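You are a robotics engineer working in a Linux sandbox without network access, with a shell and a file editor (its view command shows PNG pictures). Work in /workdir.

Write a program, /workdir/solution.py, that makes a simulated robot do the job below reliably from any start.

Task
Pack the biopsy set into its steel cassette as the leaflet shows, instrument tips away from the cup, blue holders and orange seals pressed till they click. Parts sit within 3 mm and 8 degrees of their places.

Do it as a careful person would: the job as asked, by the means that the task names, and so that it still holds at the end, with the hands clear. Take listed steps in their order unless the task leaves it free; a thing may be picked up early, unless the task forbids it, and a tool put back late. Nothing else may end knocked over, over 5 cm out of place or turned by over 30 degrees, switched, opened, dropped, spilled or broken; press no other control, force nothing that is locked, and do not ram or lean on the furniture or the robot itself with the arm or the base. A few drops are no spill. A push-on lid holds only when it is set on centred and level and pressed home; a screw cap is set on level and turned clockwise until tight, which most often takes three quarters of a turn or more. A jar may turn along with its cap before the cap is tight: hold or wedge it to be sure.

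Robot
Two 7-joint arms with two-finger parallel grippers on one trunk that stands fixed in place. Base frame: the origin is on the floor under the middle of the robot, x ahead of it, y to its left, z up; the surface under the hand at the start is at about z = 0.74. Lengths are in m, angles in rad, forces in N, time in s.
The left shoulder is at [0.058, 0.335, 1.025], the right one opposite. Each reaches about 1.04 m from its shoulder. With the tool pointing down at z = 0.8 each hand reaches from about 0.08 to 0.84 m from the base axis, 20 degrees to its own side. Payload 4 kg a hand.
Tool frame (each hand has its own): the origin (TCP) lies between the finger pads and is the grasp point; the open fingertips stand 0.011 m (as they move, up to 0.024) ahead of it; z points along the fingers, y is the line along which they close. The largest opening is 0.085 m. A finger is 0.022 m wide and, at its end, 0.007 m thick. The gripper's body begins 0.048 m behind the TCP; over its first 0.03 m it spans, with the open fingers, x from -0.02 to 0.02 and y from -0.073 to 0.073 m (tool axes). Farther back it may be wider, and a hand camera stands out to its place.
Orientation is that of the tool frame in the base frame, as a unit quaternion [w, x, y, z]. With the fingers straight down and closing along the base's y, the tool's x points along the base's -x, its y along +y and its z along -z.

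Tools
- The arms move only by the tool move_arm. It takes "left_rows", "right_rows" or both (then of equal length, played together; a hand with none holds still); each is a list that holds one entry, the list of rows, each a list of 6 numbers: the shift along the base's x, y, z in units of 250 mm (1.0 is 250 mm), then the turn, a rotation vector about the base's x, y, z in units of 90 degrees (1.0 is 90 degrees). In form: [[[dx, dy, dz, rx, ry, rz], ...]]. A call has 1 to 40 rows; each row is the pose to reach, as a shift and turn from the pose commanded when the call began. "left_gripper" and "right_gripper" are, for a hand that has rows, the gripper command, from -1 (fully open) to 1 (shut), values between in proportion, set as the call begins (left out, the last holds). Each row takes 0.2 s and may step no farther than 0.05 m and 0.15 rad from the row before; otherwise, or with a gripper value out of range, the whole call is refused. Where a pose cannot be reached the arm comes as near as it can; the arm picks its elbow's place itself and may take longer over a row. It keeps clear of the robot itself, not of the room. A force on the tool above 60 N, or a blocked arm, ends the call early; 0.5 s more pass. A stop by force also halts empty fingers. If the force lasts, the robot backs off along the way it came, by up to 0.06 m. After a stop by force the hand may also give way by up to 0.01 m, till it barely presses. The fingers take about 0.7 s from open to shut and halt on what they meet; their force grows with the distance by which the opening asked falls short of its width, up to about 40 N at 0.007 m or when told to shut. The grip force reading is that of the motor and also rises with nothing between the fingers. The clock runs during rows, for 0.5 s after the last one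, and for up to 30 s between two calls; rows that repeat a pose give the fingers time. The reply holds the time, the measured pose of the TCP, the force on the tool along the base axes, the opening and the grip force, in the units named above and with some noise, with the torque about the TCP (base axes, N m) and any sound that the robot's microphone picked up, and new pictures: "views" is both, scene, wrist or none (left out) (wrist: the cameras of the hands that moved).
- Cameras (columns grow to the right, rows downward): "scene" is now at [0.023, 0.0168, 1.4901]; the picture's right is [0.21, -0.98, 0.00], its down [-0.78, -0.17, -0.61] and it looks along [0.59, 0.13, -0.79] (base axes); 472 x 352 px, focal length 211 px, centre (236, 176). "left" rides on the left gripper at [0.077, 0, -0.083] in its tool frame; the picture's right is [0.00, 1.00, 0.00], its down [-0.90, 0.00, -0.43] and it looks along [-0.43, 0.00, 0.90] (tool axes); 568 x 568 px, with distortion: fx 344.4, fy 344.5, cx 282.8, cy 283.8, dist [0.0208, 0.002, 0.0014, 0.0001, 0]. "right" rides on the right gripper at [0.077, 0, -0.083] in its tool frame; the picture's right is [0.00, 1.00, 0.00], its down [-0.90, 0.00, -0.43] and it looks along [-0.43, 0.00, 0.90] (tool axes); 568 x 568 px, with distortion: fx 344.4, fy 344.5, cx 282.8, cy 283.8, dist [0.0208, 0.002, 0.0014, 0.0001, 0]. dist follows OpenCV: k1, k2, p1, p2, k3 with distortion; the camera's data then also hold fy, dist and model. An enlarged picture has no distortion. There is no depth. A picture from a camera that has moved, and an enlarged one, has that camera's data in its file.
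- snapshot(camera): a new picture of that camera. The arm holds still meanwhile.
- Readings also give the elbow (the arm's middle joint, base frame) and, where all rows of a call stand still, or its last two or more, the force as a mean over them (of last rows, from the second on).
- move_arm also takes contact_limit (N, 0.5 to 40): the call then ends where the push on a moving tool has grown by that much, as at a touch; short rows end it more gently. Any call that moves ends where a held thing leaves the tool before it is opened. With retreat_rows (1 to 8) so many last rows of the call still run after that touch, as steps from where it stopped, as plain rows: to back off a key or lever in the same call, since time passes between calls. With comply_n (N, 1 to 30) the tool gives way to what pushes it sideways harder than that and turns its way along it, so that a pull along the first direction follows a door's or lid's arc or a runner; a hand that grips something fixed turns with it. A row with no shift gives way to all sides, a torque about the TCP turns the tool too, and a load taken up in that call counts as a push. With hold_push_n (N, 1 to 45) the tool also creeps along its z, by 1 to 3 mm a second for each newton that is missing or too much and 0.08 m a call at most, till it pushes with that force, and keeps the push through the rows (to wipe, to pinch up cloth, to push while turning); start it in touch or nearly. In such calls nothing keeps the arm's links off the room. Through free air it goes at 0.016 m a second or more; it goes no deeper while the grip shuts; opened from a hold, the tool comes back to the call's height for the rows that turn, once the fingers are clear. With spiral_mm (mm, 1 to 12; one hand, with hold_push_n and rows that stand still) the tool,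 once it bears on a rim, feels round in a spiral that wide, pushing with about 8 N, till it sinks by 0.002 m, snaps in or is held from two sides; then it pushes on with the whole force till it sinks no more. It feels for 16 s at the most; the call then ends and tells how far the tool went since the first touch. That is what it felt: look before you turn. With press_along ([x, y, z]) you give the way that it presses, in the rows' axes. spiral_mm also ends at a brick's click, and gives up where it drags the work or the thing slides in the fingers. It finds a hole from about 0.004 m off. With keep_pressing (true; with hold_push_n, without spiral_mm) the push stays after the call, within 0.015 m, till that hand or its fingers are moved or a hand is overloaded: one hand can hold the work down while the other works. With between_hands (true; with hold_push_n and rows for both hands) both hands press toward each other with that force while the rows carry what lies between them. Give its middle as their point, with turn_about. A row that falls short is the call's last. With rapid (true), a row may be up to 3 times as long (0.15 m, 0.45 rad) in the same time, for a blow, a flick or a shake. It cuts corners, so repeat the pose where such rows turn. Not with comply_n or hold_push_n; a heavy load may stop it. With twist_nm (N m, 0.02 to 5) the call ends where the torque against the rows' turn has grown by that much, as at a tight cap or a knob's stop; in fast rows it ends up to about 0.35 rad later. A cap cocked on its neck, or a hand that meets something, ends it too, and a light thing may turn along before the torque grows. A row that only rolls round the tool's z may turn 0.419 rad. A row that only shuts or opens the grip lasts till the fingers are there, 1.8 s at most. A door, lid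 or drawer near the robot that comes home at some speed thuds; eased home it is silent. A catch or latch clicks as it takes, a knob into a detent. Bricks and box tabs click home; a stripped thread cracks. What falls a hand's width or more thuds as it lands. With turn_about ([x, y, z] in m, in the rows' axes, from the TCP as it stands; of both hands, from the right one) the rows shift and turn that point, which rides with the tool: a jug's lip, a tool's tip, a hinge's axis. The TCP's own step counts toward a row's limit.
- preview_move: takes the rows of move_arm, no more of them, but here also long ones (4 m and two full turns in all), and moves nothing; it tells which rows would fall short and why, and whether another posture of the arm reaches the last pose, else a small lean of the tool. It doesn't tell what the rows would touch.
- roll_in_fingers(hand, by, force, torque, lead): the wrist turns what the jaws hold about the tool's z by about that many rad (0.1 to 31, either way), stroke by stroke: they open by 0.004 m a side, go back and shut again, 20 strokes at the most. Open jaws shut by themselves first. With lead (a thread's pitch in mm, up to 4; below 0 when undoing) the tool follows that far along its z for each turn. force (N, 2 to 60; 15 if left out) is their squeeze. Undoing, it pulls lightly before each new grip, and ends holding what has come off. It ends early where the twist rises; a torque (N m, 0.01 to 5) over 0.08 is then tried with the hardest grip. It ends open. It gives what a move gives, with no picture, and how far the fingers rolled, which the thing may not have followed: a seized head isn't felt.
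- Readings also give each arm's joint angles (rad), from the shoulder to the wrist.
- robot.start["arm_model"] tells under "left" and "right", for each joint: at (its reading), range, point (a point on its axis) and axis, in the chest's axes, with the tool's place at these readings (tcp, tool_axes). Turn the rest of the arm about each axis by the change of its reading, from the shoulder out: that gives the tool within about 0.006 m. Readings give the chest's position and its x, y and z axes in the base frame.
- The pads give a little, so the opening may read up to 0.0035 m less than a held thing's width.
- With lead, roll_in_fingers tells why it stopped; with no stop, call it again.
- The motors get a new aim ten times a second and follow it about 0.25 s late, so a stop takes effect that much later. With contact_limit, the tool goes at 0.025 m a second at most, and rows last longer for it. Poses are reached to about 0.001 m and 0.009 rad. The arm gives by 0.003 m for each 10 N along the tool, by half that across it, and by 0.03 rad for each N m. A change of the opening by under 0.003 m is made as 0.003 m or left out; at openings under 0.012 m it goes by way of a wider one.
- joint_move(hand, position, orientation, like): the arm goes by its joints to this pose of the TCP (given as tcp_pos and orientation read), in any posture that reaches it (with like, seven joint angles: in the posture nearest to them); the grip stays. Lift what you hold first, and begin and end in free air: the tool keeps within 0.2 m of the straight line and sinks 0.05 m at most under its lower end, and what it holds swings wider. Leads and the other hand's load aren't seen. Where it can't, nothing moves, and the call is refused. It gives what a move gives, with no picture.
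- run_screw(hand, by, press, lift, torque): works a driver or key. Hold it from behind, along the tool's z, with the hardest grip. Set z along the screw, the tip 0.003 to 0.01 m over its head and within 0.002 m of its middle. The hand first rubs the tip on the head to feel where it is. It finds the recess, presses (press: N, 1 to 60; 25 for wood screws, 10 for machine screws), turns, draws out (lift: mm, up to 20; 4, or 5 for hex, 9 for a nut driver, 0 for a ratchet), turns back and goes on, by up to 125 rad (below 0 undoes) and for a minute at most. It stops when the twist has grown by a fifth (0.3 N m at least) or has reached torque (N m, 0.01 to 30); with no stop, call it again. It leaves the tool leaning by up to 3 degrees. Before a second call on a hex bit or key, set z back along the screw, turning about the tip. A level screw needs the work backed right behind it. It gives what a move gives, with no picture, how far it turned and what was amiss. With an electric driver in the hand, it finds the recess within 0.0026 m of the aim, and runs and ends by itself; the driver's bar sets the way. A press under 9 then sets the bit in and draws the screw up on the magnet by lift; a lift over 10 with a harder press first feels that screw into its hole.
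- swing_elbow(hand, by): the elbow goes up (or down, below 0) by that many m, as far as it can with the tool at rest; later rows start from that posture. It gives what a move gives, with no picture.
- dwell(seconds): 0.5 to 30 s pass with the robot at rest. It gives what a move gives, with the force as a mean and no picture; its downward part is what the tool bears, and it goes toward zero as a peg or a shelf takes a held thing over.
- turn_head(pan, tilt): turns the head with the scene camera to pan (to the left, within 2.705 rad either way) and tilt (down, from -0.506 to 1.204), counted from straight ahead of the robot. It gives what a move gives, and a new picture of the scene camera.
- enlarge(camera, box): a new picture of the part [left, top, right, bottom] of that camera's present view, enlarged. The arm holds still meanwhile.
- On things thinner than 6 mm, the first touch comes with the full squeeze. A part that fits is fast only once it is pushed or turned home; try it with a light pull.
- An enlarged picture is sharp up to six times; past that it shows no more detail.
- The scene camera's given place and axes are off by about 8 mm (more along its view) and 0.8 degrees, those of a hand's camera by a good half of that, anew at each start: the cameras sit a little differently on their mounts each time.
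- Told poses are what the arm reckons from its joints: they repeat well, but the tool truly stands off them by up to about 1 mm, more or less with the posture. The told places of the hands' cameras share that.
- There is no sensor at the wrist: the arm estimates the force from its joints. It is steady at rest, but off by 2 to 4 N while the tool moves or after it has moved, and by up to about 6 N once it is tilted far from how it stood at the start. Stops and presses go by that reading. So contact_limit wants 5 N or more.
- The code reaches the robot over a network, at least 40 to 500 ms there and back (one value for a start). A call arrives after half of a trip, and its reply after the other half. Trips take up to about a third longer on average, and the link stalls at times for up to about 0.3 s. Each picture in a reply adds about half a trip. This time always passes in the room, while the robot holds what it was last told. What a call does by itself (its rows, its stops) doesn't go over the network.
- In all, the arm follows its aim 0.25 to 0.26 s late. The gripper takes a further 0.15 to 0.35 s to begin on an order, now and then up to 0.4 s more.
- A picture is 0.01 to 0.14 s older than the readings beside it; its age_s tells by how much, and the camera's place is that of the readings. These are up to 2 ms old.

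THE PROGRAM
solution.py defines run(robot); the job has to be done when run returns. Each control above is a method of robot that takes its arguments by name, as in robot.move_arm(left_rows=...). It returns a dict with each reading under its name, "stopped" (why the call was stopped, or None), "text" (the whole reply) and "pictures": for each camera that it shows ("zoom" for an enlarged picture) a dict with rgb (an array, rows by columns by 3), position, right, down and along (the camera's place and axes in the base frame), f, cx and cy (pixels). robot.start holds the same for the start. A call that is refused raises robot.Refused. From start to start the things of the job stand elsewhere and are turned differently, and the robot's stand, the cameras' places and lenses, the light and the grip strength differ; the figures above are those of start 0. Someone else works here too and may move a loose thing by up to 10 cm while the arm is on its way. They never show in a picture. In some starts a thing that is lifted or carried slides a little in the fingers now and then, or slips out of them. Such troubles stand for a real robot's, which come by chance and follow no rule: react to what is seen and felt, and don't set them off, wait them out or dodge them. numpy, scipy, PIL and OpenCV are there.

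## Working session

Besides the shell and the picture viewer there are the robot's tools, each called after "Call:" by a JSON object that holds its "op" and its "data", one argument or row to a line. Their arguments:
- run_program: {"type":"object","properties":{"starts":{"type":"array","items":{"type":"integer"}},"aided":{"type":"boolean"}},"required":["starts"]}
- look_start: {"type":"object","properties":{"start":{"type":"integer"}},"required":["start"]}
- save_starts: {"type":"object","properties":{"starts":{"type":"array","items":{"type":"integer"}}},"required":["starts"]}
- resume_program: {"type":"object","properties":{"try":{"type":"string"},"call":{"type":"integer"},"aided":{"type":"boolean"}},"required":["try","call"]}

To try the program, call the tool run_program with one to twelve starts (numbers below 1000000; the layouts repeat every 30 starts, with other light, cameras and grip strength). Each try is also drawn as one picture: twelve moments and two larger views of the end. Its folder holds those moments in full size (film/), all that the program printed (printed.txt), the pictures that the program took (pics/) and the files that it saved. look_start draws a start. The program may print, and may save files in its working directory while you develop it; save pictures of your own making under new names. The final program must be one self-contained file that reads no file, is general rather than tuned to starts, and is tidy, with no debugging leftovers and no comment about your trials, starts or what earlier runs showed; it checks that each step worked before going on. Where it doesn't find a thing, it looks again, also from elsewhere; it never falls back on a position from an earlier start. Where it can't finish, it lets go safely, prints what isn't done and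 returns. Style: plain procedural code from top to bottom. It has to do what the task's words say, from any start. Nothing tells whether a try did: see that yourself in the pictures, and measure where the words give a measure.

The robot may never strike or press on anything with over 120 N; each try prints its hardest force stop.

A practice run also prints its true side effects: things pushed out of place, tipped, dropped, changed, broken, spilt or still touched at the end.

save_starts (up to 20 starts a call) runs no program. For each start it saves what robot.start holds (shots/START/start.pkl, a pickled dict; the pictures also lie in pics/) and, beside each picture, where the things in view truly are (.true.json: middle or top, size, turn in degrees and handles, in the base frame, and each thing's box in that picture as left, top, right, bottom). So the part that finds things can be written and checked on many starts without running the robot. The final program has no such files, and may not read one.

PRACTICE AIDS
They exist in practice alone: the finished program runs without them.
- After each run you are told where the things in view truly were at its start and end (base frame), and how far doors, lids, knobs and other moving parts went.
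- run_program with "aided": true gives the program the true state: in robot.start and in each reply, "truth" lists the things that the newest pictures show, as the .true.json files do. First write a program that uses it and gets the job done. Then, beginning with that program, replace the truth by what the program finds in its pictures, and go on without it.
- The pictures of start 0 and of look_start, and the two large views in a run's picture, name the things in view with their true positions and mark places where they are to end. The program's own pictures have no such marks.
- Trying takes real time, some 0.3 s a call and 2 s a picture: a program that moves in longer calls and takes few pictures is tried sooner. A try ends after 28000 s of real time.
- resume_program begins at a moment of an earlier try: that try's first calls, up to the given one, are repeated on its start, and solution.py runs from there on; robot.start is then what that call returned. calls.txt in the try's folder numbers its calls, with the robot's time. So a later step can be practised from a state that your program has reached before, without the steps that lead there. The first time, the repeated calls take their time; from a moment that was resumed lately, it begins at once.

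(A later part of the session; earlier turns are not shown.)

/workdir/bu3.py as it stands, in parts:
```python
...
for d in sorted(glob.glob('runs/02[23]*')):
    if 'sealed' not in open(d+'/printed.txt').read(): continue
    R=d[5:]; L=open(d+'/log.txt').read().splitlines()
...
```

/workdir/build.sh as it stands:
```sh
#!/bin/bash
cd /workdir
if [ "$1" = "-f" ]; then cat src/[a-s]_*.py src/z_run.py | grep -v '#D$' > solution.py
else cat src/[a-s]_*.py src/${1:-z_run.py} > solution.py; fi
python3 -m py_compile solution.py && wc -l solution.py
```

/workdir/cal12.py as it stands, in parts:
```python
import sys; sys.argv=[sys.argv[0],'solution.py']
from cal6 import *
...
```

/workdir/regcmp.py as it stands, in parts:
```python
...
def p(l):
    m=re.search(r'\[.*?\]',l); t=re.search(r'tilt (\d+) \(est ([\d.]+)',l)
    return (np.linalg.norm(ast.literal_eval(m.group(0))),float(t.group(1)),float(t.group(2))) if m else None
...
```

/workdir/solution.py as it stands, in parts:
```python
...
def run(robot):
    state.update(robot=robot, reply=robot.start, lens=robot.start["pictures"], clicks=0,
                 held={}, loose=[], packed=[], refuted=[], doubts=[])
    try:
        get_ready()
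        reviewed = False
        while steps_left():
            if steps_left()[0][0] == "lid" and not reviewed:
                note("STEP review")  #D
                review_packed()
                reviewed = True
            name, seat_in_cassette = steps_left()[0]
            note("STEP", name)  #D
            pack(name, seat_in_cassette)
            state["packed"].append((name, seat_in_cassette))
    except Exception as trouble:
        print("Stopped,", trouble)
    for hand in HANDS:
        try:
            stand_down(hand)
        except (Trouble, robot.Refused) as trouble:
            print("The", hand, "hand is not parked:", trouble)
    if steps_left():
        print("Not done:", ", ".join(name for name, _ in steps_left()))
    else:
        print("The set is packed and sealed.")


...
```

```bash
cd /workdir && grep -v -E '^\s*[0-9.]+\s+[0-9]+\s{3,}|photo' runs/061_start611/log.txt | cut -c1-230; ls runs/061_start611/pics/*zoom.png | tr '\n' ' ' | sed 's#runs/061_start611/pics/##g'
```

```text
1692.4     2 STEP seal
1704.3     3 examine seal 0.80/0 0.80/1 [916.1, -176.3, 748.7] [121.4, 12.0, -120.9] TRUE est-true [-1.2, 0.0, -0.4] yaw -78.0 tilt 90 (est 90.2)
1704.3     3 settled [915.9, -176.5, 750.2] [121.2, 12.4, -121.1] TRUE est-true [-1.4, -0.2, 1.2] yaw -78.0 tilt 90 (est 90.0)
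1704.3     3 stock seal 2.00 [905, -179, 750]
1704.3     5 rake 6.8 -169.52292037593958 [935.3, -184.4, 770.7] [13.6, -50.8, 27.9]
1742.6     7 examine seal 0.69/0 0.69/1 [856.1, -186.7, 749.5] [127.4, -2.3, -127.1] TRUE est-true [-1.3, -0.6, 0.5] yaw -91.0 tilt 90 (est 90.1)
1742.6    10 settled [856.2, -186.5, 750.2] [-126.8, 1.0, 126.8] TRUE est-true [-1.3, -0.4, 1.2] yaw -91.0 tilt 90 (est 90.0)
1742.6    10 stock seal 2.00 [845, -186, 750]
1755.4    12 examine seal 0.83/0 0.83/1 [856.0, -186.4, 749.6] [127.5, -2.6, -126.5] TRUE est-true [-1.4, -0.3, 0.6] yaw -91.0 tilt 90 (est 90.5)
1755.4    12 settled [856.0, -186.4, 750.1] [-126.8, 1.0, 126.8] TRUE est-true [-1.5, -0.3, 1.1] yaw -91.0 tilt 90 (est 90.0)
1755.4    12 stock seal 2.00 [845, -186, 750]
1755.4    14 rake 5.5 160.7284538687321 [875.5, -207.0, 773.0] [3.2, -35.9, 10.0]
1790.0    16 examine seal 0.79/0 0.79/1 [795.2, -168.2, 749.5] [-117.0, 18.1, 115.2] TRUE est-true [-0.8, -0.3, 0.4] yaw -110.0 tilt 90 (est 90.6)
1790.0    16 settled [795.2, -168.3, 750.1] [-116.8, 19.8, 116.9] TRUE est-true [-0.8, -0.5, 1.1] yaw -110.0 tilt 90 (est 90.0)
1790.0    16 stock seal 2.00 [785, -165, 750]
1800.3    18 examine seal 0.86/0 0.86/1 [795.2, -168.2, 749.5] [-116.5, 20.0, 116.4] TRUE est-true [-0.8, -0.4, 0.5] yaw -110.0 tilt 90 (est 90.0)
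1800.3    18 settled [795.1, -168.4, 750.1] [-116.5, 20.3, 116.6] TRUE est-true [-0.9, -0.5, 1.1] yaw -110.0 tilt 90 (est 90.0)
1800.3    18 stock seal 2.00 [785, -165, 750]
1800.3    20 plan seal 10.23 365 | pick right g55 1.8 [782, -179, 765, 37, -52, 63] | place right g55 1.5 [540, -363, 770, 0, 0, 0] | take right g17 2.2 [534, -346, 768, -30, 30, 86] | seat right g17 1.8 [669, -148, 817, 47, -36, 
1800.3    20 opens 8
1810.2    20 last look seal 0.94 0.81 [0.6, -0.9, -0.1] [0.0, -0.0, -0.1] TRUE est-true [-0.3, -1.4, 1.0] yaw -110.0 tilt 90 (est 90.0)
1840.4    22 examine seal 0.76/0 0.76/1 [529.0, -371.6, 750.2] [-69.8, 69.6, 70.5] TRUE est-true [-1.1, -0.1, 1.1] yaw -179.0 tilt 90 (est 90.3)
1840.4    22 settled [529.0, -371.6, 750.2] [-70.0, 68.8, 70.0] TRUE est-true [-1.1, -0.1, 1.2] yaw -179.0 tilt 90 (est 90.0)
1840.4    22 stock seal 2.00 [529, -361, 750]
1840.4    23 plan seal 4.00 39 | pick right g17 2.2 [529, -346, 768, -30, 30, 87] | seat right g17 1.8 [669, -148, 817, 47, -36, 97]
1840.4    23 opens 8
1849.8    23 last look seal 0.95 0.85 [0.4, -0.1, -0.3] [0.1, 0.0, -0.4] TRUE est-true [-0.7, -0.2, 0.8] yaw -179.0 tilt 90 (est 89.9)
1865.6    24 in hand seal 0.87 [-0.2, 0.0, 0.4] [0.0, -0.6, 0.1] TRUE est-true [-0.3, -1.3, 0.4] yaw -150.0 tilt 0 (est 0.7)
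1876.1    24 HOPS 0
1883.5    24 INSERTED seal -0.9 clicks 1
1003_zoom.png 1005_zoom.png 926_zoom.png 929_zoom.png 942_zoom.png 945_zoom.png 948_zoom.png 951_zoom.png 963_zoom.png 966_zoom.png 969_zoom.png 972_zoom.png 976_zoom.png 989_zoom.png 992_zoom.png 995_zoom.png 
```

```bash
cd /workdir && cp -r src src_061 && python3 - <<'E'
import glob,re,numpy as np
for f in sorted(glob.glob('runs/0[2-6]*/log.txt')):
    sol=open(f.replace('log.txt','solution.py')).read()
    if 'DROP' in sol or 'base64' in sol: continue
    L=open(f).read()
    b=re.search(r'board \[(.*?)\]',L)
    if not b: continue
    b=np.array(eval(b.group(1)))
    for m in re.finditer(r'LOST (.*)',L):
        name=m.group(1); s=re.search(r'settled \[(.*?)\].*',L[m.end():]); pre=re.findall(r'settled \[(.*?)\]',L[:m.start()])
        if not s or not pre: print(f[5:-8],name,'-'); continue
        p=np.array(eval(s.group(1))); q=np.array(eval(pre[-1])); r=p-b
        print(f[5:-8],name,'from',(q-b)[:2].round(),'to',r.round(),'d %.0f'%np.linalg.norm((p-q)[:2]),'IN' if abs(r[0]-80)<73 and abs(r[1])<118 else '',re.findall(r'tilt (\d+)',s.group(0)), 'ok' if 'packed and sealed' in open(f.replace('log.txt','printed.txt')).read() else 'FAIL')
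E
```

```text
022_start15 yellow obturator from [-74. 271.] to [-74. 275.  32.] d 4  ['17'] ok
022_start17 seal from [ 179. -304.] to [ 152. -206.   17.] d 102  ['90'] ok
022_start63 cup from [ 138. -177.] to [134. -85.  33.] d 92 IN ['18'] FAIL
023_start41 green tamper from [-75. 170.] to [-77. 171.  25.] d 3  ['45'] FAIL
024_start11 bar from [-12. 403.] to [ -7. 302.   6.] d 101  ['167'] FAIL
024_start41 yellow obturator from [-75. 273.] to [-75. 274.  25.] d 1  ['15'] ok
024_start41 seal from [  77. -330.] to [  48. -243.    8.] d 91  ['0'] ok
024_start74 bar from [ 62. 342.] to [ 40. 258.  14.] d 86  ['90'] ok
026_start106 bar from [151. 295.] to [ 89. 200.  14.] d 113  ['90'] ok
026_start106 cup from [ -58. -360.] to [  18. -240.   16.] d 142  ['0'] ok
026_start107 purple gauge from [-74. 237.] to [-75. 237.  25.] d 0  ['15'] ok
026_start108 green tamper from [-75. 169.] to [-75. 170.  25.] d 1  ['15'] ok
026_start95 cup from [ -80. -373.] to [ -72. -395.   -0.] d 24  ['0'] ok
026_start97 bar from [ 96. 323.] to [-28.  93.  41.] d 261  ['89'] ok
026_start99 white bush from [  25. -225.] to [  26. -225.    8.] d 1  ['0'] ok
028_start126 yellow obturator from [-75. 272.] to [-67. 251.  36.] d 23  [] ok
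028_start126 lid from [-83.   0.] to [-83.  -0.  16.] d 1  [] ok
029_start151 bar from [ 95. 253.] to [-36.  66.  48.] d 229  ['88'] ok
030_start154 purple gauge from [-74. 237.] to [-74. 238.  25.] d 1  ['3'] FAIL
030_start154 green tamper from [-74. 169.] to [-74. 170.  25.] d 1  ['15'] FAIL
030_start154 red probe from [-74. 203.] to [ -1. 105.  20.] d 122  ['120'] FAIL
030_start156 seal from [  53. -369.] to [  73. -282.   17.] d 90  ['90'] ok
033_start168 purple gauge from [-74. 239.] to [-74. 240.  26.] d 1  ['75'] ok
033_start168 yellow obturator from [-74. 273.] to [-31. 204.  37.] d 82  ['133'] ok
033_start169 bar from [183. 274.] to [183. 276.  13.] d 2  ['89'] ok
033_start169 bar from [-30. 372.] to [-54.  63.  42.] d 310  ['180'] ok
033_start169 seal from [-163. -321.] to [-109. -254.   17.] d 86  ['90'] ok
033_start181 bar from [-188.  243.] to [ -3. 180.  21.] d 196  ['108'] ok
033_start181 red probe from [-75. 203.] to [-76. 204.  24.] d 1  ['45'] ok
033_start184 bar from [160. 366.] to [-112.  -43.   37.] d 492  ['92'] ok
033_start184 cup from [ 226. -340.] to [194. -40.  66.] d 302  ['114'] ok
043_start186 yellow obturator from [-76. 272.] to [-69. 268.  33.] d 8  ['117'] ok
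043_start305 bar from [195. 341.] to [-131.   42.   38.] d 442  ['0'] ok
043_start305 yellow obturator from [-75. 272.] to [-74. 273.  25.] d 1  ['15'] ok
043_start362 purple gauge from [-75. 238.] to [-75. 239.  24.] d 1  ['45'] ok
043_start362 seal from [-119. -380.] to [-180. -344.    9.] d 71  ['88'] ok
044_start193 black bush from [  26. -265.] to [  50. -189.   13.] d 80  ['90'] ok
044_start193 black bush from [  80. -188.] to [ 100. -187.   16.] d 20  ['90'] ok
044_start193 lid from [-83.   0.] to [-83.  -2.  16.] d 2  ['0'] ok
044_start195 lid from [-83.   0.] to [-84.   1.  16.] d 1  ['0'] ok
044_start228 bar from [ 98. 307.] to [ 75. 274.  14.] d 40  ['90'] FAIL
044_start228 white bush from [  64. -223.] to [  40. -108.   12.] d 117 IN ['0'] FAIL
047_start240 bar from [-61. 397.] to [-78. 242.  39.] d 156  ['90'] ok
047_start240 pink bush from [-195. -168.] to [ -50. -127.   18.] d 150  ['90'] ok
047_start242 red probe from [-76. 203.] to [-76. 204.  24.] d 1  ['75'] ok
047_start242 cup from [ 250. -320.] to [ 257. -312.   -0.] d 11  ['0'] ok
047_start251 black bush from [  71. -293.] to [  73. -300.    5.] d 7  ['90'] ok
047_start257 seal from [ 179. -304.] to [ 143. -231.    8.] d 82  ['0'] ok
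054_start34 bar from [132. 386.] to [-123.  -59.   25.] d 513  ['90'] FAIL
057_start500 white bush from [ 144. -294.] to [ 163. -295.    5.] d 19  ['90'] ok
057_start500 lid from [-83.   0.] to [-82.   0.  16.] d 1  ['0'] ok
057_start500 seal from [-131. -250.] to [-100. -228.    8.] d 38  ['0'] ok
057_start504 white bush from [  47. -250.] to [  56. -201.   13.] d 50  ['90'] ok
057_start505 seal from [ 207. -308.] to [ 232. -337.    9.] d 39  ['90'] ok
057_start508 cup from [ -18. -333.] to [  71. -163.    8.] d 192  ['0'] ok
057_start522 yellow obturator from [-75. 272.] to [-75. 272.  24.] d 1  ['93'] ok
058_start500 white bush from [ 125. -295.] to [ 122. -304.    5.] d 9  ['86'] ok
058_start530 white bush from [-106. -225.] to [  66. -230.    8.] d 172  ['0'] ok
058_start530 cup from [  62. -180.] to [  62. -180.    8.] d 0  ['0'] ok
```

```bash
cd /workdir && ./build.sh -f && awk 'length>120' solution.py; grep -n -i -E 'note\(|truth|pickle|open\(|#D|base64' solution.py; diff final_candidate.py solution.py | head -90
```

```text
1878 solution.py
1561c1561
< def tips_at(hand, point, lean):
---
> def tips_at(hand, point, lean, swing=0):
1563c1563,1587
<     return placed_at(outward(hand, point, lean), point) @ shift(11 * MM, 0, -fingertip(0))
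---
>     return placed_at(turn(Z, swing) @ outward(hand, point, lean), point) @ shift(11 * MM, 0, -fingertip(0))
> 
> 
> def raking_stroke(hand, part, inward):
>     """The way and the tool poses of the best stroke that draws a part on, a bar by one end; None if there is none."""
>     name, middle = part["name"], middle_of(part["name"], part["pose"])
>     others, everything = obstacles(surroundings(but=part)), obstacles(surroundings())
>     veers, ends = ([0], (0.03, 0.05)) if name == "bar" else (range(0, 120, 15), (0, 7 * MM))
>     least, best = np.inf, None
>     for veer in sorted(both_ways(veers), key=abs):
>         way, aside = turn(Z, heading(inward) + veer)[:3, :2].T
>         if veer and any(gaps(core(name, part["pose"]) + far * way, others).min() < -MM for far in (0.015, 0.03)):
>             continue
>         for swing, end, lean in itertools.product((0, 20, -20, 40, -40), both_ways(ends), range(12, 53, 8)):
>             hook = tips_at(hand, middle + end * aside - 3 * MM * Z, lean, swing)
>             path = [shift(*travelled * way) @ hook for travelled in np.arange(-0.04, 0.07, 0.02)]
>             purchase = 2 * abs(end) + end * aside @ unit(shoulder(hand) - middle) if name == "bar" else -abs(end)
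>             cost = (lean + abs(veer) + abs(swing)) / 15 - 60 * purchase
>             if cost < least:
>                 cost += max(strain(hand, path[0]), strain(hand, path[4])) + crowding(path[0], 0, everything)
>             if cost < least:
>                 cost += max(crowding(tool, 0, others) for tool in path)
>             if cost < least:
>                 least, best = cost, (way, path)
>     return best
1567c1591
<     """Hooks a part that lies at the edge of reach, a bar by one end, and draws it nearer; tells whether it could."""
---
>     """Rakes a part that lies at the edge of reach nearer, or else aside into the open; tells whether it could."""
1569,1583c1593,1598
<     hand, solids = nearer_hand(middle), obstacles(surroundings(but=part))
<     inward = shoulder(hand) - middle
<     aside = part["pose"][:3, 0] if is_bar else unit(np.cross(inward, Z))
<     way = unit(np.cross(aside, Z))
<     if abs(inward @ way) < 0.62 or (abs(part["pose"][2, 2]) > 0.5 and not is_bar):
<         return False
<     way, options = way * np.sign(inward @ way), []
<     for end, lean in itertools.product(both_ways((0.03, 0.05) if is_bar else (0, 7 * MM)), (12, 20, 28, 36, 44)):
<         hook = middle + end * aside - 3 * MM * Z
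<         path = [shift(*travelled * way) @ tips_at(hand, hook, lean) for travelled in np.arange(-0.04, 0.07, 0.02)]
<         room = max(crowding(tool, 0, solids) for tool in path) + crowding(path[0], 0, obstacles(surroundings()))
<         purchase = 2 * abs(end) + end * aside @ unit(inward) if is_bar else -abs(end)
<         options.append((strain(hand, path[0]) + room + lean / 15 - 60 * purchase, path))
<     cost, path = min(options, key=lambda option: option[0])
<     if cost == np.inf:
---
>     hand = nearer_hand(middle)
>     inward = (shoulder(hand) - middle) * [1, 1, 0]
>     if is_bar:
>         inward -= (inward @ part["pose"][:3, 0]) * part["pose"][:3, 0]
>     stroke = length(inward) > 0.62 and (is_bar or abs(part["pose"][2, 2]) < 0.5) and raking_stroke(hand, part, inward)
>     if not stroke:
1584a1600
>     way, path = stroke
```

Call:
{"op": "run_program", "data": {
  "starts": [631,632,634,635,638,639,641,642,646,648,650,659]
}}

```text
start 631: the program ran to its end; ended at 1327 s after 760 calls; force stops 0; side effects: none; picture: runs/062_start631/film.png
truly, at the start (base frame, m): ball probe middle [0.518, 0.204, 0.765], turned 180.0 degrees; blunt obturator middle [0.518, 0.272, 0.765], turned 180.0 degrees; tissue tamper middle [0.518, 0.17, 0.765], turned 180.0 degrees; depth gauge middle [0.517, 0.239, 0.765], turned -180.0 degrees; white guide bush middle [0.637, -0.269, 0.762], turned -70.0 degrees; black guide bush middle [0.698, -0.305, 0.746], turned 3.0 degrees; pink guide bush middle [0.388, 0.012, 0.754], turned 171.0 degrees; small steel cup middle [0.645, -0.189, 0.762], turned -73.0 degrees; steam indicator vial middle [0.469, -0.241, 0.764], turned 176.0 degrees; cassette lid middle [0.502, 0.0, 0.766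], turned -90.0 degrees; notched silicone bar middle [0.407, 0.241, 0.752], turned 180.0 degrees; notched silicone bar middle [0.689, 0.246, 0.754], turned 140.0 degrees; silicone guide block middle [0.695, -0.255, 0.755], turned -90.0 degrees; tamper seal middle [0.834, -0.301, 0.748], turned -116.0 degrees; tamper seal middle [0.531, -0.271, 0.756], turned -179.0 degrees; biopsy set board middle [0.585, 0.0, 0.755], turned -90.0 degrees
truly, at the end (base frame, m): ball probe middle [0.62, 0.044, 0.769], turned -90.0 degrees; blunt obturator middle [0.65, 0.043, 0.769], turned -90.0 degrees; tissue tamper middle [0.679, 0.044, 0.769], turned -90.0 degrees; depth gauge middle [0.71, 0.043, 0.769], turned -90.0 degrees; white guide bush middle [0.616, -0.086, 0.771], turned -69.0 degrees; black guide bush middle [0.64, -0.086, 0.771], turned 162.0 degrees; pink guide bush middle [0.665, -0.086, 0.771], turned 83.0 degrees; small steel cup middle [0.707, -0.074, 0.766], turned -28.0 degrees; steam indicator vial middle [0.645, -0.05, 0.768], turned -157.0 degrees; cassette lid middle [0.665, 0.0, 0.798], turned -90.0 degrees; notched silicone bar middle [0.665, 0.078, 0.764], turned -90.0 degrees; notched silicone bar middle [0.665, -0.006, 0.764], turned 90.0 degrees; silicone guide block middle [0.64, -0.086, 0.76], turned -90.0 degrees; tamper seal middle [0.664, -0.13, 0.8], turned -68.0 degrees
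Mishap with the cup: it has slid in the fingers
The set is packed and sealed.

start 632: the program ran to its end; ended at 1240 s after 739 calls; force stops 0; side effects: none; picture: runs/062_start632/film.png
truly, at the start (base frame, m): ball probe middle [0.518, 0.254, 0.765], turned 180.0 degrees; blunt obturator middle [0.518, 0.322, 0.765], turned 180.0 degrees; tissue tamper middle [0.518, 0.22, 0.765], turned 180.0 degrees; depth gauge middle [0.517, 0.289, 0.765], turned -180.0 degrees; white guide bush middle [0.61, -0.175, 0.762], turned -90.0 degrees; black guide bush middle [0.571, -0.251, 0.754], turned -171.0 degrees; pink guide bush middle [0.492, -0.274, 0.754], turned -139.0 degrees; small steel cup middle [0.835, -0.27, 0.754], turned 22.0 degrees; steam indicator vial middle [0.753, -0.218, 0.764], turned 77.0 degrees; cassette lid middle [0.502, 0.05, 0.766], turned -90.0 degrees; notched silicone bar middle [0.629, 0.365, 0.752], turned 90.0 degrees; notched silicone bar middle [0.495, 0.462, 0.746], turned -69.0 degrees; silicone guide block middle [0.695, -0.205, 0.755], turned -90.0 degrees; tamper seal middle [0.399, -0.072, 0.748], turned -176.0 degrees; tamper seal middle [0.465, -0.33, 0.748], turned 138.0 degrees; biopsy set board middle [0.585, 0.05, 0.755], turned -90.0 degrees
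truly, at the end (base frame, m): ball probe middle [0.62, 0.093, 0.769], turned -90.0 degrees; blunt obturator middle [0.65, 0.093, 0.769], turned -90.0 degrees; tissue tamper middle [0.68, 0.093, 0.769], turned -90.0 degrees; depth gauge middle [0.71, 0.094, 0.769], turned -90.0 degrees; white guide bush middle [0.616, -0.036, 0.772], turned -112.0 degrees; black guide bush middle [0.64, -0.036, 0.771], turned 175.0 degrees; pink guide bush middle [0.664, -0.036, 0.771], turned -54.0 degrees; small steel cup middle [0.707, -0.024, 0.766], turned 112.0 degrees; steam indicator vial middle [0.644, 0.0, 0.768], turned 108.0 degrees; cassette lid middle [0.664, 0.05, 0.798], turned -90.0 degrees; notched silicone bar middle [0.665, 0.128, 0.764], turned -90.0 degrees; notched silicone bar middle [0.665, 0.044, 0.764], turned 90.0 degrees; silicone guide block middle [0.64, -0.036, 0.76], turned -90.0 degrees; tamper seal middle [0.664, -0.08, 0.8], turned -101.0 degrees
Mishap with the cup: it slipped out of the fingers
The set is packed and sealed.

start 634: the program ran to its end; ended at 1133 s after 679 calls; force stops 0; side effects: none; picture: runs/062_start634/film.png
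truly, at the start (base frame, m): ball probe middle [0.568, 0.254, 0.765], turned 180.0 degrees; blunt obturator middle [0.568, 0.322, 0.765], turned 180.0 degrees; tissue tamper middle [0.568, 0.22, 0.765], turned 180.0 degrees; depth gauge middle [0.567, 0.289, 0.765], turned -180.0 degrees; white guide bush middle [0.66, -0.175, 0.762], turned -90.0 degrees; black guide bush middle [0.675, -0.231, 0.762], turned 171.0 degrees; pink guide bush middle [0.566, -0.312, 0.754], turned -18.0 degrees; small steel cup middle [0.862, -0.29, 0.754], turned 47.0 degrees; steam indicator vial middle [0.448, 0.056, 0.756], turned 50.0 degrees; cassette lid middle [0.552, 0.05, 0.766], turned -90.0 degrees; notched silicone bar middle [0.572, 0.425, 0.746], turned -6.0 degrees; notched silicone bar middle [0.784, 0.424, 0.746], turned -34.0 degrees; silicone guide block middle [0.745, -0.205, 0.755], turned -90.0 degrees; tamper seal middle [0.438, 0.175, 0.748], turned -148.0 degrees; tamper seal middle [0.434, -0.144, 0.748], turned -118.0 degrees; biopsy set board middle [0.635, 0.05, 0.755], turned -90.0 degrees
truly, at the end (base frame, m): ball probe middle [0.67, 0.093, 0.769], turned -90.0 degrees; blunt obturator middle [0.699, 0.094, 0.769], turned -90.0 degrees; tissue tamper middle [0.73, 0.093, 0.769], turned -91.0 degrees; depth gauge middle [0.76, 0.093, 0.769], turned -90.0 degrees; white guide bush middle [0.666, -0.036, 0.771], turned -113.0 degrees; black guide bush middle [0.691, -0.036, 0.771], turned 172.0 degrees; pink guide bush middle [0.715, -0.036, 0.771], turned -42.0 degrees; small steel cup middle [0.756, -0.024, 0.766], turned 46.0 degrees; steam indicator vial middle [0.694, 0.0, 0.768], turned 34.0 degrees; cassette lid middle [0.715, 0.05,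 0.798], turned -90.0 degrees; notched silicone bar middle [0.715, 0.128, 0.764], turned 90.0 degrees; notched silicone bar middle [0.715, 0.044, 0.764], turned 90.0 degrees; silicone guide block middle [0.69, -0.036, 0.76], turned -90.0 degrees; tamper seal middle [0.715, 0.18, 0.8], turned 109.0 degrees; tamper seal middle [0.714, -0.08, 0.8], turned -26.0 degrees
The set is packed and sealed.

start 635: the program ran to its end; ended at 1184 s after 695 calls; force stops 0; side effects: none; picture: runs/062_start635/film.png
truly, at the start (base frame, m): ball probe middle [0.568, 0.154, 0.765], turned 180.0 degrees; blunt obturator middle [0.568, 0.222, 0.765], turned 180.0 degrees; tissue tamper middle [0.568, 0.12, 0.765], turned 180.0 degrees; depth gauge middle [0.567, 0.189, 0.765], turned -180.0 degrees; white guide bush middle [0.69, -0.337, 0.762], turned -84.0 degrees; black guide bush middle [0.66, -0.315, 0.762], turned -90.0 degrees; pink guide bush middle [0.669, -0.397, 0.754], turned 132.0 degrees; small steel cup middle [0.555, -0.423, 0.754], turned -179.0 degrees; steam indicator vial middle [0.451, -0.183, 0.756], turned -163.0 degrees; cassette lid middle [0.552, -0.05, 0.766], turned -90.0 degrees; notched silicone bar middle [0.628, 0.343, 0.746], turned -17.0 degrees; notched silicone bar middle [0.833, 0.28, 0.746], turned 102.0 degrees; silicone guide block middle [0.745, -0.305, 0.755], turned -90.0 degrees; tamper seal middle [0.473, -0.357, 0.748], turned 148.0 degrees; biopsy set board middle [0.635, -0.05, 0.755], turned -90.0 degrees; instrument cassette middle [0.715, -0.05, 0.775], turned -90.0 degrees
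truly, at the end (base frame, m): ball probe middle [0.67, -0.007, 0.769], turned -91.0 degrees; blunt obturator middle [0.7, -0.007, 0.769], turned -90.0 degrees; tissue tamper middle [0.729, -0.007, 0.769], turned -90.0 degrees; depth gauge middle [0.76, -0.007, 0.769], turned -90.0 degrees; white guide bush middle [0.666, -0.135, 0.772], turned -67.0 degrees; black guide bush middle [0.691, -0.136, 0.771], turned -73.0 degrees; pink guide bush middle [0.715, -0.136, 0.771], turned 142.0 degrees; small steel cup middle [0.757, -0.124, 0.766], turned 150.0 degrees; steam indicator vial middle [0.695, -0.1, 0.768], turned -134.0 degrees; cassette lid middle [0.715, -0.05, 0.798], turned -90.0 degrees; notched silicone bar middle [0.715, -0.056, 0.764], turned 90.0 degrees; notched silicone bar middle [0.715, 0.028, 0.764], turned -90.0 degrees; silicone guide block middle [0.69, -0.136, 0.76], turned -90.0 degrees; tamper seal middle [0.714, -0.18, 0.8], turned -111.0 degrees
The set is packed and sealed.

start 638: the program ran to its end; ended at 1263 s after 732 calls; force stops 0; side effects: none; picture: runs/062_start638/film.png
truly, at the start (base frame, m): ball probe middle [0.568, 0.204, 0.765], turned 180.0 degrees; blunt obturator middle [0.568, 0.272, 0.765], turned 180.0 degrees; tissue tamper middle [0.568, 0.17, 0.765], turned 180.0 degrees; depth gauge middle [0.567, 0.239, 0.765], turned -180.0 degrees; white guide bush middle [0.66, -0.225, 0.762], turned -90.0 degrees; black guide bush middle [0.677, -0.286, 0.762], turned 125.0 degrees; pink guide bush middle [0.499, -0.32, 0.754], turned -31.0 degrees; small steel cup middle [0.709, -0.388, 0.754], turned 168.0 degrees; steam indicator vial middle [0.833, -0.303, 0.756], turned -50.0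 degrees; cassette lid middle [0.552, 0.0, 0.766], turned -90.0 degrees; notched silicone bar middle [0.751, 0.213, 0.754], turned -107.0 degrees; notched silicone bar middle [0.711, 0.37, 0.746], turned 25.0 degrees; silicone guide block middle [0.739, -0.231, 0.755], turned -94.0 degrees; tamper seal middle [0.447, -0.132, 0.748], turned 15.0 degrees; tamper seal middle [0.499, -0.277, 0.756], turned -155.0 degrees; biopsy set board middle [0.635, 0.0, 0.755], turned -90.0 degrees
truly, at the end (base frame, m): ball probe middle [0.671, 0.043, 0.769], turned -90.0 degrees; blunt obturator middle [0.7, 0.044, 0.769], turned -90.0 degrees; tissue tamper middle [0.731, 0.043, 0.769], turned -90.0 degrees; depth gauge middle [0.76, 0.043, 0.769], turned -90.0 degrees; white guide bush middle [0.666, -0.086, 0.771], turned -113.0 degrees; pink guide bush middle [0.716, -0.086, 0.771], turned -97.0 degrees; small steel cup middle [0.757, -0.075, 0.766], turned -179.0 degrees; cassette lid middle [0.716, -0.001, 0.798], turned -90.0 degrees; notched silicone bar middle [0.716, 0.077, 0.764], turned 90.0 degrees; notched silicone bar middle [0.715, -0.007, 0.764], turned 90.0 degrees; silicone guide block middle [0.69, -0.086, 0.76], turned -90.0 degrees; tamper seal middle [0.714, -0.131, 0.8], turned -13.0 degrees
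The set is packed and sealed.

start 639: the program ran to its end; ended at 1210 s after 732 calls; force stops 0; side effects: none; picture: runs/062_start639/film.png
truly, at the start (base frame, m): ball probe middle [0.568, 0.154, 0.765], turned 180.0 degrees; blunt obturator middle [0.568, 0.222, 0.765], turned 180.0 degrees; tissue tamper middle [0.568, 0.12, 0.765], turned 180.0 degrees; depth gauge middle [0.567, 0.189, 0.765], turned -180.0 degrees; white guide bush middle [0.66, -0.275, 0.762], turned -90.0 degrees; black guide bush middle [0.71, -0.358, 0.746], turned 179.0 degrees; pink guide bush middle [0.721, -0.253, 0.762], turned -134.0 degrees; small steel cup middle [0.635, -0.377, 0.754], turned 14.0 degrees; steam indicator vial middle [0.59, -0.318, 0.764], turned 150.0 degrees; cassette lid middle [0.552, -0.05, 0.766], turned -90.0 degrees; notched silicone bar middle [0.716, 0.231, 0.754], turned 99.0 degrees; notched silicone bar middle [0.517, 0.333, 0.746], turned 37.0 degrees; silicone guide block middle [0.745, -0.305, 0.755], turned -90.0 degrees; tamper seal middle [0.769, -0.4, 0.748], turned 2.0 degrees; tamper seal middle [0.927, -0.269, 0.748], turned -123.0 degrees; biopsy set board middle [0.635, -0.05, 0.755], turned -90.0 degrees
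truly, at the end (base frame, m): ball probe middle [0.67, -0.007, 0.769], turned -90.0 degrees; blunt obturator middle [0.7, -0.007, 0.769], turned -90.0 degrees; tissue tamper middle [0.729, -0.006, 0.769], turned -90.0 degrees; depth gauge middle [0.76, -0.007, 0.769], turned -90.0 degrees; white guide bush middle [0.666, -0.136, 0.771], turned -91.0 degrees; black guide bush middle [0.69, -0.136, 0.771], turned 39.0 degrees; pink guide bush middle [0.716, -0.136, 0.771], turned -117.0 degrees; small steel cup middle [0.757, -0.124, 0.766], turned -1.0 degrees; cassette lid middle [0.715, -0.049, 0.798], turned -90.0 degrees; notched silicone bar middle [0.715, 0.028, 0.764], turned -90.0 degrees; notched silicone bar middle [0.715, -0.056, 0.764], turned 90.0 degrees; silicone guide block middle [0.69, -0.136, 0.76], turned -90.0 degrees; tamper seal middle [0.714, -0.18, 0.8], turned 49.0 degrees
The set is packed and sealed.

start 641: the program ran to its end; ended at 1292 s after 728 calls; force stops 0; side effects: none; picture: runs/062_start641/film.png
truly, at the start (base frame, m): ball probe middle [0.518, 0.204, 0.765], turned 180.0 degrees; blunt obturator middle [0.518, 0.272, 0.765], turned 180.0 degrees; tissue tamper middle [0.518, 0.17, 0.765], turned 180.0 degrees; depth gauge middle [0.517, 0.239, 0.765], turned -180.0 degrees; white guide bush middle [0.699, -0.296, 0.754], turned -116.0 degrees; black guide bush middle [0.655, -0.307, 0.746], turned -13.0 degrees; pink guide bush middle [0.705, -0.171, 0.762], turned -41.0 degrees; small steel cup middle [0.581, -0.271, 0.762], turned -2.0 degrees; steam indicator vial middle [0.48, -0.323, 0.756], turned 107.0 degrees; cassette lid middle [0.502, 0.0, 0.766], turned -90.0 degrees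; notched silicone bar middle [0.576, 0.394, 0.746], turned 118.0 degrees; notched silicone bar middle [0.393, 0.131, 0.746], turned -2.0 degrees; silicone guide block middle [0.695, -0.255, 0.755], turned -90.0 degrees; tamper seal middle [0.663, -0.33, 0.748], turned 91.0 degrees; tamper seal middle [0.792, -0.224, 0.748], turned -4.0 degrees; biopsy set board middle [0.585, 0.0, 0.755], turned -90.0 degrees
truly, at the end (base frame, m): ball probe middle [0.62, 0.043, 0.769], turned -90.0 degrees; blunt obturator middle [0.65, 0.043, 0.769], turned -91.0 degrees; tissue tamper middle [0.68, 0.043, 0.769], turned -90.0 degrees; depth gauge middle [0.71, 0.043, 0.769], turned -90.0 degrees; white guide bush middle [0.616, -0.086, 0.771], turned -114.0 degrees; black guide bush middle [0.641, -0.086, 0.771], turned -8.0 degrees; pink guide bush middle [0.665, -0.086, 0.771], turned -53.0 degrees; small steel cup middle [0.707, -0.075, 0.766], turned -47.0 degrees; steam indicator vial middle [0.645, -0.051, 0.768], turned 47.0 degrees; cassette lid middle [0.665, 0.0, 0.798], turned -90.0 degrees; notched silicone bar middle [0.665, 0.077, 0.764], turned 90.0 degrees; notched silicone bar middle [0.664, -0.007, 0.764], turned 90.0 degrees; silicone guide block middle [0.64, -0.086, 0.76], turned -90.0 degrees; tamper seal middle [0.664, -0.131, 0.8], turned 26.0 degrees
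The set is packed and sealed.

start 642: the program ran to its end; ended at 1177 s after 710 calls; force stops 0; side effects: none; picture: runs/062_start642/film.png
truly, at the start (base frame, m): ball probe middle [0.517, 0.104, 0.765], turned 180.0 degrees; blunt obturator middle [0.517, 0.172, 0.765], turned -180.0 degrees; tissue tamper middle [0.517, 0.07, 0.765], turned -180.0 degrees; depth gauge middle [0.517, 0.139, 0.765], turned 180.0 degrees; white guide bush middle [0.638, -0.324, 0.762], turned 105.0 degrees; black guide bush middle [0.619, -0.383, 0.762], turned 6.0 degrees; pink guide bush middle [0.398, -0.115, 0.754], turned 41.0 degrees; small steel cup middle [0.696, -0.406, 0.758], turned 116.0 degrees; steam indicator vial middle [0.48, -0.385, 0.764], turned -125.0 degrees; cassette lid middle [0.502, -0.1, 0.766], turned -90.0 degrees; notched silicone bar middle [0.449, 0.254, 0.746], turned 62.0 degrees; notched silicone bar middle [0.704, 0.208, 0.752], turned 90.0 degrees; silicone guide block middle [0.695, -0.355, 0.755], turned -90.0 degrees; tamper seal middle [0.805, -0.392, 0.748], turned -107.0 degrees; tamper seal middle [0.5, -0.43, 0.748], turned -158.0 degrees; biopsy set board middle [0.585, -0.1, 0.755], turned -90.0 degrees
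truly, at the end (base frame, m): ball probe middle [0.621, -0.055, 0.769], turned -90.0 degrees; blunt obturator middle [0.65, -0.057, 0.769], turned -90.0 degrees; tissue tamper middle [0.681, -0.055, 0.769], turned -90.0 degrees; depth gauge middle [0.711, -0.056, 0.769], turned -90.0 degrees; white guide bush middle [0.616, -0.185, 0.771], turned 109.0 degrees; black guide bush middle [0.641, -0.185, 0.773], turned 34.0 degrees; pink guide bush middle [0.666, -0.186, 0.771], turned -55.0 degrees; small steel cup middle [0.707, -0.174, 0.766], turned 155.0 degrees; steam indicator vial middle [0.645, -0.15, 0.768], turned -49.0 degrees; cassette lid middle [0.665, -0.1, 0.798], turned -90.0 degrees; notched silicone bar middle [0.665, -0.106, 0.764], turned 90.0 degrees; notched silicone bar middle [0.666, -0.022, 0.764], turned 90.0 degrees; silicone guide block middle [0.64, -0.186, 0.76], turned -90.0 degrees; tamper seal middle [0.664, -0.23, 0.8], turned -176.0 degrees
The set is packed and sealed.

start 646: the program ran to its end; ended at 1268 s after 700 calls; force stops 0; side effects: none; picture: runs/062_start646/film.png
truly, at the start (base frame, m): ball probe middle [0.518, 0.254, 0.765], turned 180.0 degrees; blunt obturator middle [0.518, 0.322, 0.765], turned 180.0 degrees; tissue tamper middle [0.518, 0.22, 0.765], turned 180.0 degrees; depth gauge middle [0.517, 0.289, 0.765], turned -180.0 degrees; white guide bush middle [0.61, -0.175, 0.762], turned -90.0 degrees; black guide bush middle [0.61, -0.215, 0.762], turned -90.0 degrees; pink guide bush middle [0.396, -0.224, 0.754], turned -109.0 degrees; small steel cup middle [0.527, -0.309, 0.754], turned -82.0 degrees; steam indicator vial middle [0.599, -0.277, 0.756], turned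 13.0 degrees; cassette lid middle [0.502, 0.05, 0.766], turned -90.0 degrees; notched silicone bar middle [0.736, 0.332, 0.754], turned 85.0 degrees; notched silicone bar middle [0.608, 0.415, 0.746], turned 74.0 degrees; silicone guide block middle [0.695, -0.205, 0.755], turned -90.0 degrees; tamper seal middle [0.803, -0.201, 0.748], turned -63.0 degrees; tamper seal middle [0.802, -0.298, 0.748], turned -28.0 degrees; biopsy set board middle [0.585, 0.05, 0.755], turned -90.0 degrees
truly, at the end (base frame, m): ball probe middle [0.62, 0.094, 0.769], turned -90.0 degrees; blunt obturator middle [0.65, 0.094, 0.769], turned -90.0 degrees; tissue tamper middle [0.68, 0.094, 0.769], turned -90.0 degrees; depth gauge middle [0.711, 0.094, 0.769], turned -90.0 degrees; white guide bush middle [0.617, -0.036, 0.771], turned -113.0 degrees; black guide bush middle [0.641, -0.035, 0.771], turned -95.0 degrees; pink guide bush middle [0.667, -0.036, 0.771], turned -67.0 degrees; small steel cup middle [0.708, -0.023, 0.766], turned -7.0 degrees; steam indicator vial middle [0.645, 0.0, 0.768], turned 44.0 degrees; cassette lid middle [0.665, 0.05, 0.798], turned -90.0 degrees; notched silicone bar middle [0.665, 0.044, 0.764], turned -90.0 degrees; notched silicone bar middle [0.665, 0.128, 0.764], turned 90.0 degrees; silicone guide block middle [0.641, -0.036, 0.76], turned -90.0 degrees; tamper seal middle [0.665, -0.08, 0.8], turned -33.0 degrees
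The set is packed and sealed.

start 648: the program ran to its end; ended at 1328 s after 807 calls; force stops 0; side effects: none; picture: runs/062_start648/film.png
truly, at the start (base frame, m): ball probe middle [0.618, 0.254, 0.765], turned 180.0 degrees; blunt obturator middle [0.618, 0.322, 0.765], turned 180.0 degrees; tissue tamper middle [0.618, 0.22, 0.765], turned 180.0 degrees; depth gauge middle [0.617, 0.289, 0.765], turned -180.0 degrees; white guide bush middle [0.749, -0.173, 0.762], turned 79.0 degrees; black guide bush middle [0.715, -0.249, 0.754], turned -70.0 degrees; pink guide bush middle [0.499, -0.223, 0.746], turned -103.0 degrees; small steel cup middle [0.503, -0.163, 0.759], turned 72.0 degrees; steam indicator vial middle [0.59, -0.193, 0.764], turned -145.0 degrees; cassette lid middle [0.602, 0.05, 0.766], turned -90.0 degrees; notched silicone bar middle [0.79, 0.367, 0.751], turned 90.0 degrees; notched silicone bar middle [0.651, 0.447, 0.746], turned 163.0 degrees; silicone guide block middle [0.782, -0.216, 0.755], turned 2.0 degrees; tamper seal middle [0.786, -0.308, 0.748], turned -119.0 degrees; tamper seal middle [0.498, 0.066, 0.748], turned 84.0 degrees; biopsy set board middle [0.685, 0.05, 0.755], turned -90.0 degrees
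truly, at the end (base frame, m): ball probe middle [0.721, 0.094, 0.769], turned -90.0 degrees; blunt obturator middle [0.75, 0.093, 0.769], turned -90.0 degrees; tissue tamper middle [0.781, 0.093, 0.769], turned -90.0 degrees; depth gauge middle [0.811, 0.093, 0.769], turned -90.0 degrees; white guide bush middle [0.716, -0.035, 0.771], turned 67.0 degrees; black guide bush middle [0.741, -0.036, 0.771], turned -115.0 degrees; pink guide bush middle [0.765, -0.036, 0.771], turned 19.0 degrees; small steel cup middle [0.807, -0.024, 0.766], turned -48.0 degrees; steam indicator vial middle [0.745, 0.0, 0.768], turned -132.0 degrees; cassette lid middle [0.765, 0.05, 0.798], turned -90.0 degrees; notched silicone bar middle [0.765, 0.044, 0.764], turned 90.0 degrees; notched silicone bar middle [0.766, 0.128, 0.764], turned 90.0 degrees; silicone guide block middle [0.74, -0.036, 0.76], turned -91.0 degrees; tamper seal middle [0.764, -0.08, 0.8], turned -72.0 degrees; tamper seal middle [0.766, 0.18, 0.8], turned 65.0 degrees
Mishap with the bar: it is no longer there
The set is packed and sealed.

start 650: the program ran to its end; ended at 1498 s after 825 calls; force stops 0; side effects: none; picture: runs/062_start650/film.png
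truly, at the start (base frame, m): ball probe middle [0.568, 0.154, 0.765], turned 180.0 degrees; blunt obturator middle [0.568, 0.222, 0.765], turned 180.0 degrees; tissue tamper middle [0.568, 0.12, 0.765], turned 180.0 degrees; depth gauge middle [0.567, 0.189, 0.765], turned -180.0 degrees; white guide bush middle [0.778, -0.358, 0.746], turned 3.0 degrees; black guide bush middle [0.779, -0.297, 0.762], turned 174.0 degrees; pink guide bush middle [0.614, -0.417, 0.754], turned -177.0 degrees; small steel cup middle [0.697, -0.23, 0.762], turned -15.0 degrees; steam indicator vial middle [0.877, -0.29, 0.756], turned -110.0 degrees; cassette lid middle [0.552, -0.05, 0.766], turned -90.0 degrees; notched silicone bar middle [0.508, 0.331, 0.746], turned 36.0 degrees; notched silicone bar middle [0.586, 0.333, 0.746], turned 2.0 degrees; silicone guide block middle [0.704, -0.338, 0.755], turned 157.0 degrees; tamper seal middle [0.598, -0.299, 0.756], turned -68.0 degrees; tamper seal middle [0.503, -0.3, 0.756], turned -33.0 degrees; biopsy set board middle [0.635, -0.05, 0.755], turned -90.0 degrees
truly, at the end (base frame, m): ball probe middle [0.671, -0.006, 0.769], turned -90.0 degrees; blunt obturator middle [0.701, -0.007, 0.769], turned -91.0 degrees; tissue tamper middle [0.73, -0.006, 0.769], turned -90.0 degrees; depth gauge middle [0.761, -0.007, 0.769], turned -90.0 degrees; white guide bush middle [0.667, -0.136, 0.771], turned -45.0 degrees; black guide bush middle [0.691, -0.136, 0.771], turned 176.0 degrees; pink guide bush middle [0.717, -0.136, 0.771], turned -144.0 degrees; small steel cup middle [0.758, -0.124, 0.766], turned -16.0 degrees; steam indicator vial middle [0.696, -0.099, 0.768], turned -125.0 degrees; cassette lid middle [0.715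, -0.05, 0.798], turned -90.0 degrees; notched silicone bar middle [0.716, -0.056, 0.764], turned 90.0 degrees; notched silicone bar middle [0.716, 0.028, 0.764], turned 90.0 degrees; silicone guide block middle [0.691, -0.136, 0.76], turned 90.0 degrees; tamper seal middle [0.715, -0.18, 0.8], turned -81.0 degrees
Mishap with the seal: it is no longer there
The set is packed and sealed.

start 659: the program ran to its end; ended at 1474 s after 780 calls; force stops 0; side effects: none; picture: runs/062_start659/film.png
truly, at the start (base frame, m): ball probe middle [0.568, 0.154, 0.765], turned 180.0 degrees; blunt obturator middle [0.568, 0.222, 0.765], turned 180.0 degrees; tissue tamper middle [0.568, 0.12, 0.765], turned 180.0 degrees; depth gauge middle [0.567, 0.189, 0.765], turned -180.0 degrees; white guide bush middle [0.66, -0.275, 0.762], turned -90.0 degrees; black guide bush middle [0.721, -0.355, 0.746], turned -13.0 degrees; pink guide bush middle [0.433, -0.355, 0.754], turned -69.0 degrees; small steel cup middle [0.903, -0.294, 0.754], turned -101.0 degrees; steam indicator vial middle [0.584, -0.441, 0.756], turned -125.0 degrees; cassette lid middle [0.552, -0.05, 0.766], turned -90.0 degrees; notched silicone bar middle [0.842, 0.256, 0.746], turned 177.0 degrees; notched silicone bar middle [0.703, 0.288, 0.746], turned -63.0 degrees; silicone guide block middle [0.745, -0.305, 0.755], turned -90.0 degrees; tamper seal middle [0.755, -0.417, 0.748], turned 149.0 degrees; biopsy set board middle [0.635, -0.05, 0.755], turned -90.0 degrees; instrument cassette middle [0.715, -0.05, 0.775], turned -90.0 degrees
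truly, at the end (base frame, m): ball probe middle [0.669, -0.006, 0.769], turned -90.0 degrees; blunt obturator middle [0.7, -0.006, 0.769], turned -91.0 degrees; tissue tamper middle [0.729, -0.006, 0.769], turned -90.0 degrees; depth gauge middle [0.76, -0.006, 0.769], turned -90.0 degrees; white guide bush middle [0.665, -0.135, 0.771], turned -90.0 degrees; black guide bush middle [0.69, -0.136, 0.771], turned -143.0 degrees; pink guide bush middle [0.715, -0.136, 0.771], turned 39.0 degrees; small steel cup middle [0.756, -0.125, 0.766], turned -27.0 degrees; steam indicator vial middle [0.695, -0.099, 0.768], turned -51.0 degrees; cassette lid middle [0.715, -0.05, 0.798], turned -90.0 degrees; notched silicone bar middle [0.715, 0.028, 0.764], turned 90.0 degrees; notched silicone bar middle [0.715, -0.056, 0.764], turned -90.0 degrees; silicone guide block middle [0.69, -0.136, 0.76], turned -90.0 degrees; tamper seal middle [0.714, -0.18, 0.8], turned -166.0 degrees
Mishap with the red probe: it slipped out of the fingers
Mishap with the cup: it slipped out of the fingers
The set is packed and sealed.
```

```bash
cd /workdir && cmp solution.py runs/062_start631/solution.py && cp solution.py final_candidate.py && cat endf.py && python3 endf.py 062
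```

```text
import cv2,glob,numpy as np,sys
ims=[]
for d in sorted(glob.glob(f'/workdir/runs/{sys.argv[1]}_start*')):
    f=sorted(glob.glob(d+'/film/*.png'))[-1]; a=cv2.imread(f)
    big=cv2.imread(d+'/film.png')[600:,:640]
    m=(big[...,0]>220)&(big[...,2]>220)&(big[...,1]<60); ys,xs=np.nonzero(m)
    cx,cy=(xs.min()+xs.max())//2,(ys.min()+ys.max())//2
    c=a[cy-32:cy+48,cx-60:cx+60]; c=cv2.resize(c,(420,280),interpolation=cv2.INTER_CUBIC)
    cv2.putText(c,d[-3:],(3,14),0,0.5,(0,255,255),1); ims.append(c)
while len(ims)%3: ims.append(0*ims[0])
cv2.imwrite('m.png',np.vstack([np.hstack(ims[i:i+3]) for i in range(0,len(ims),3)]))
```

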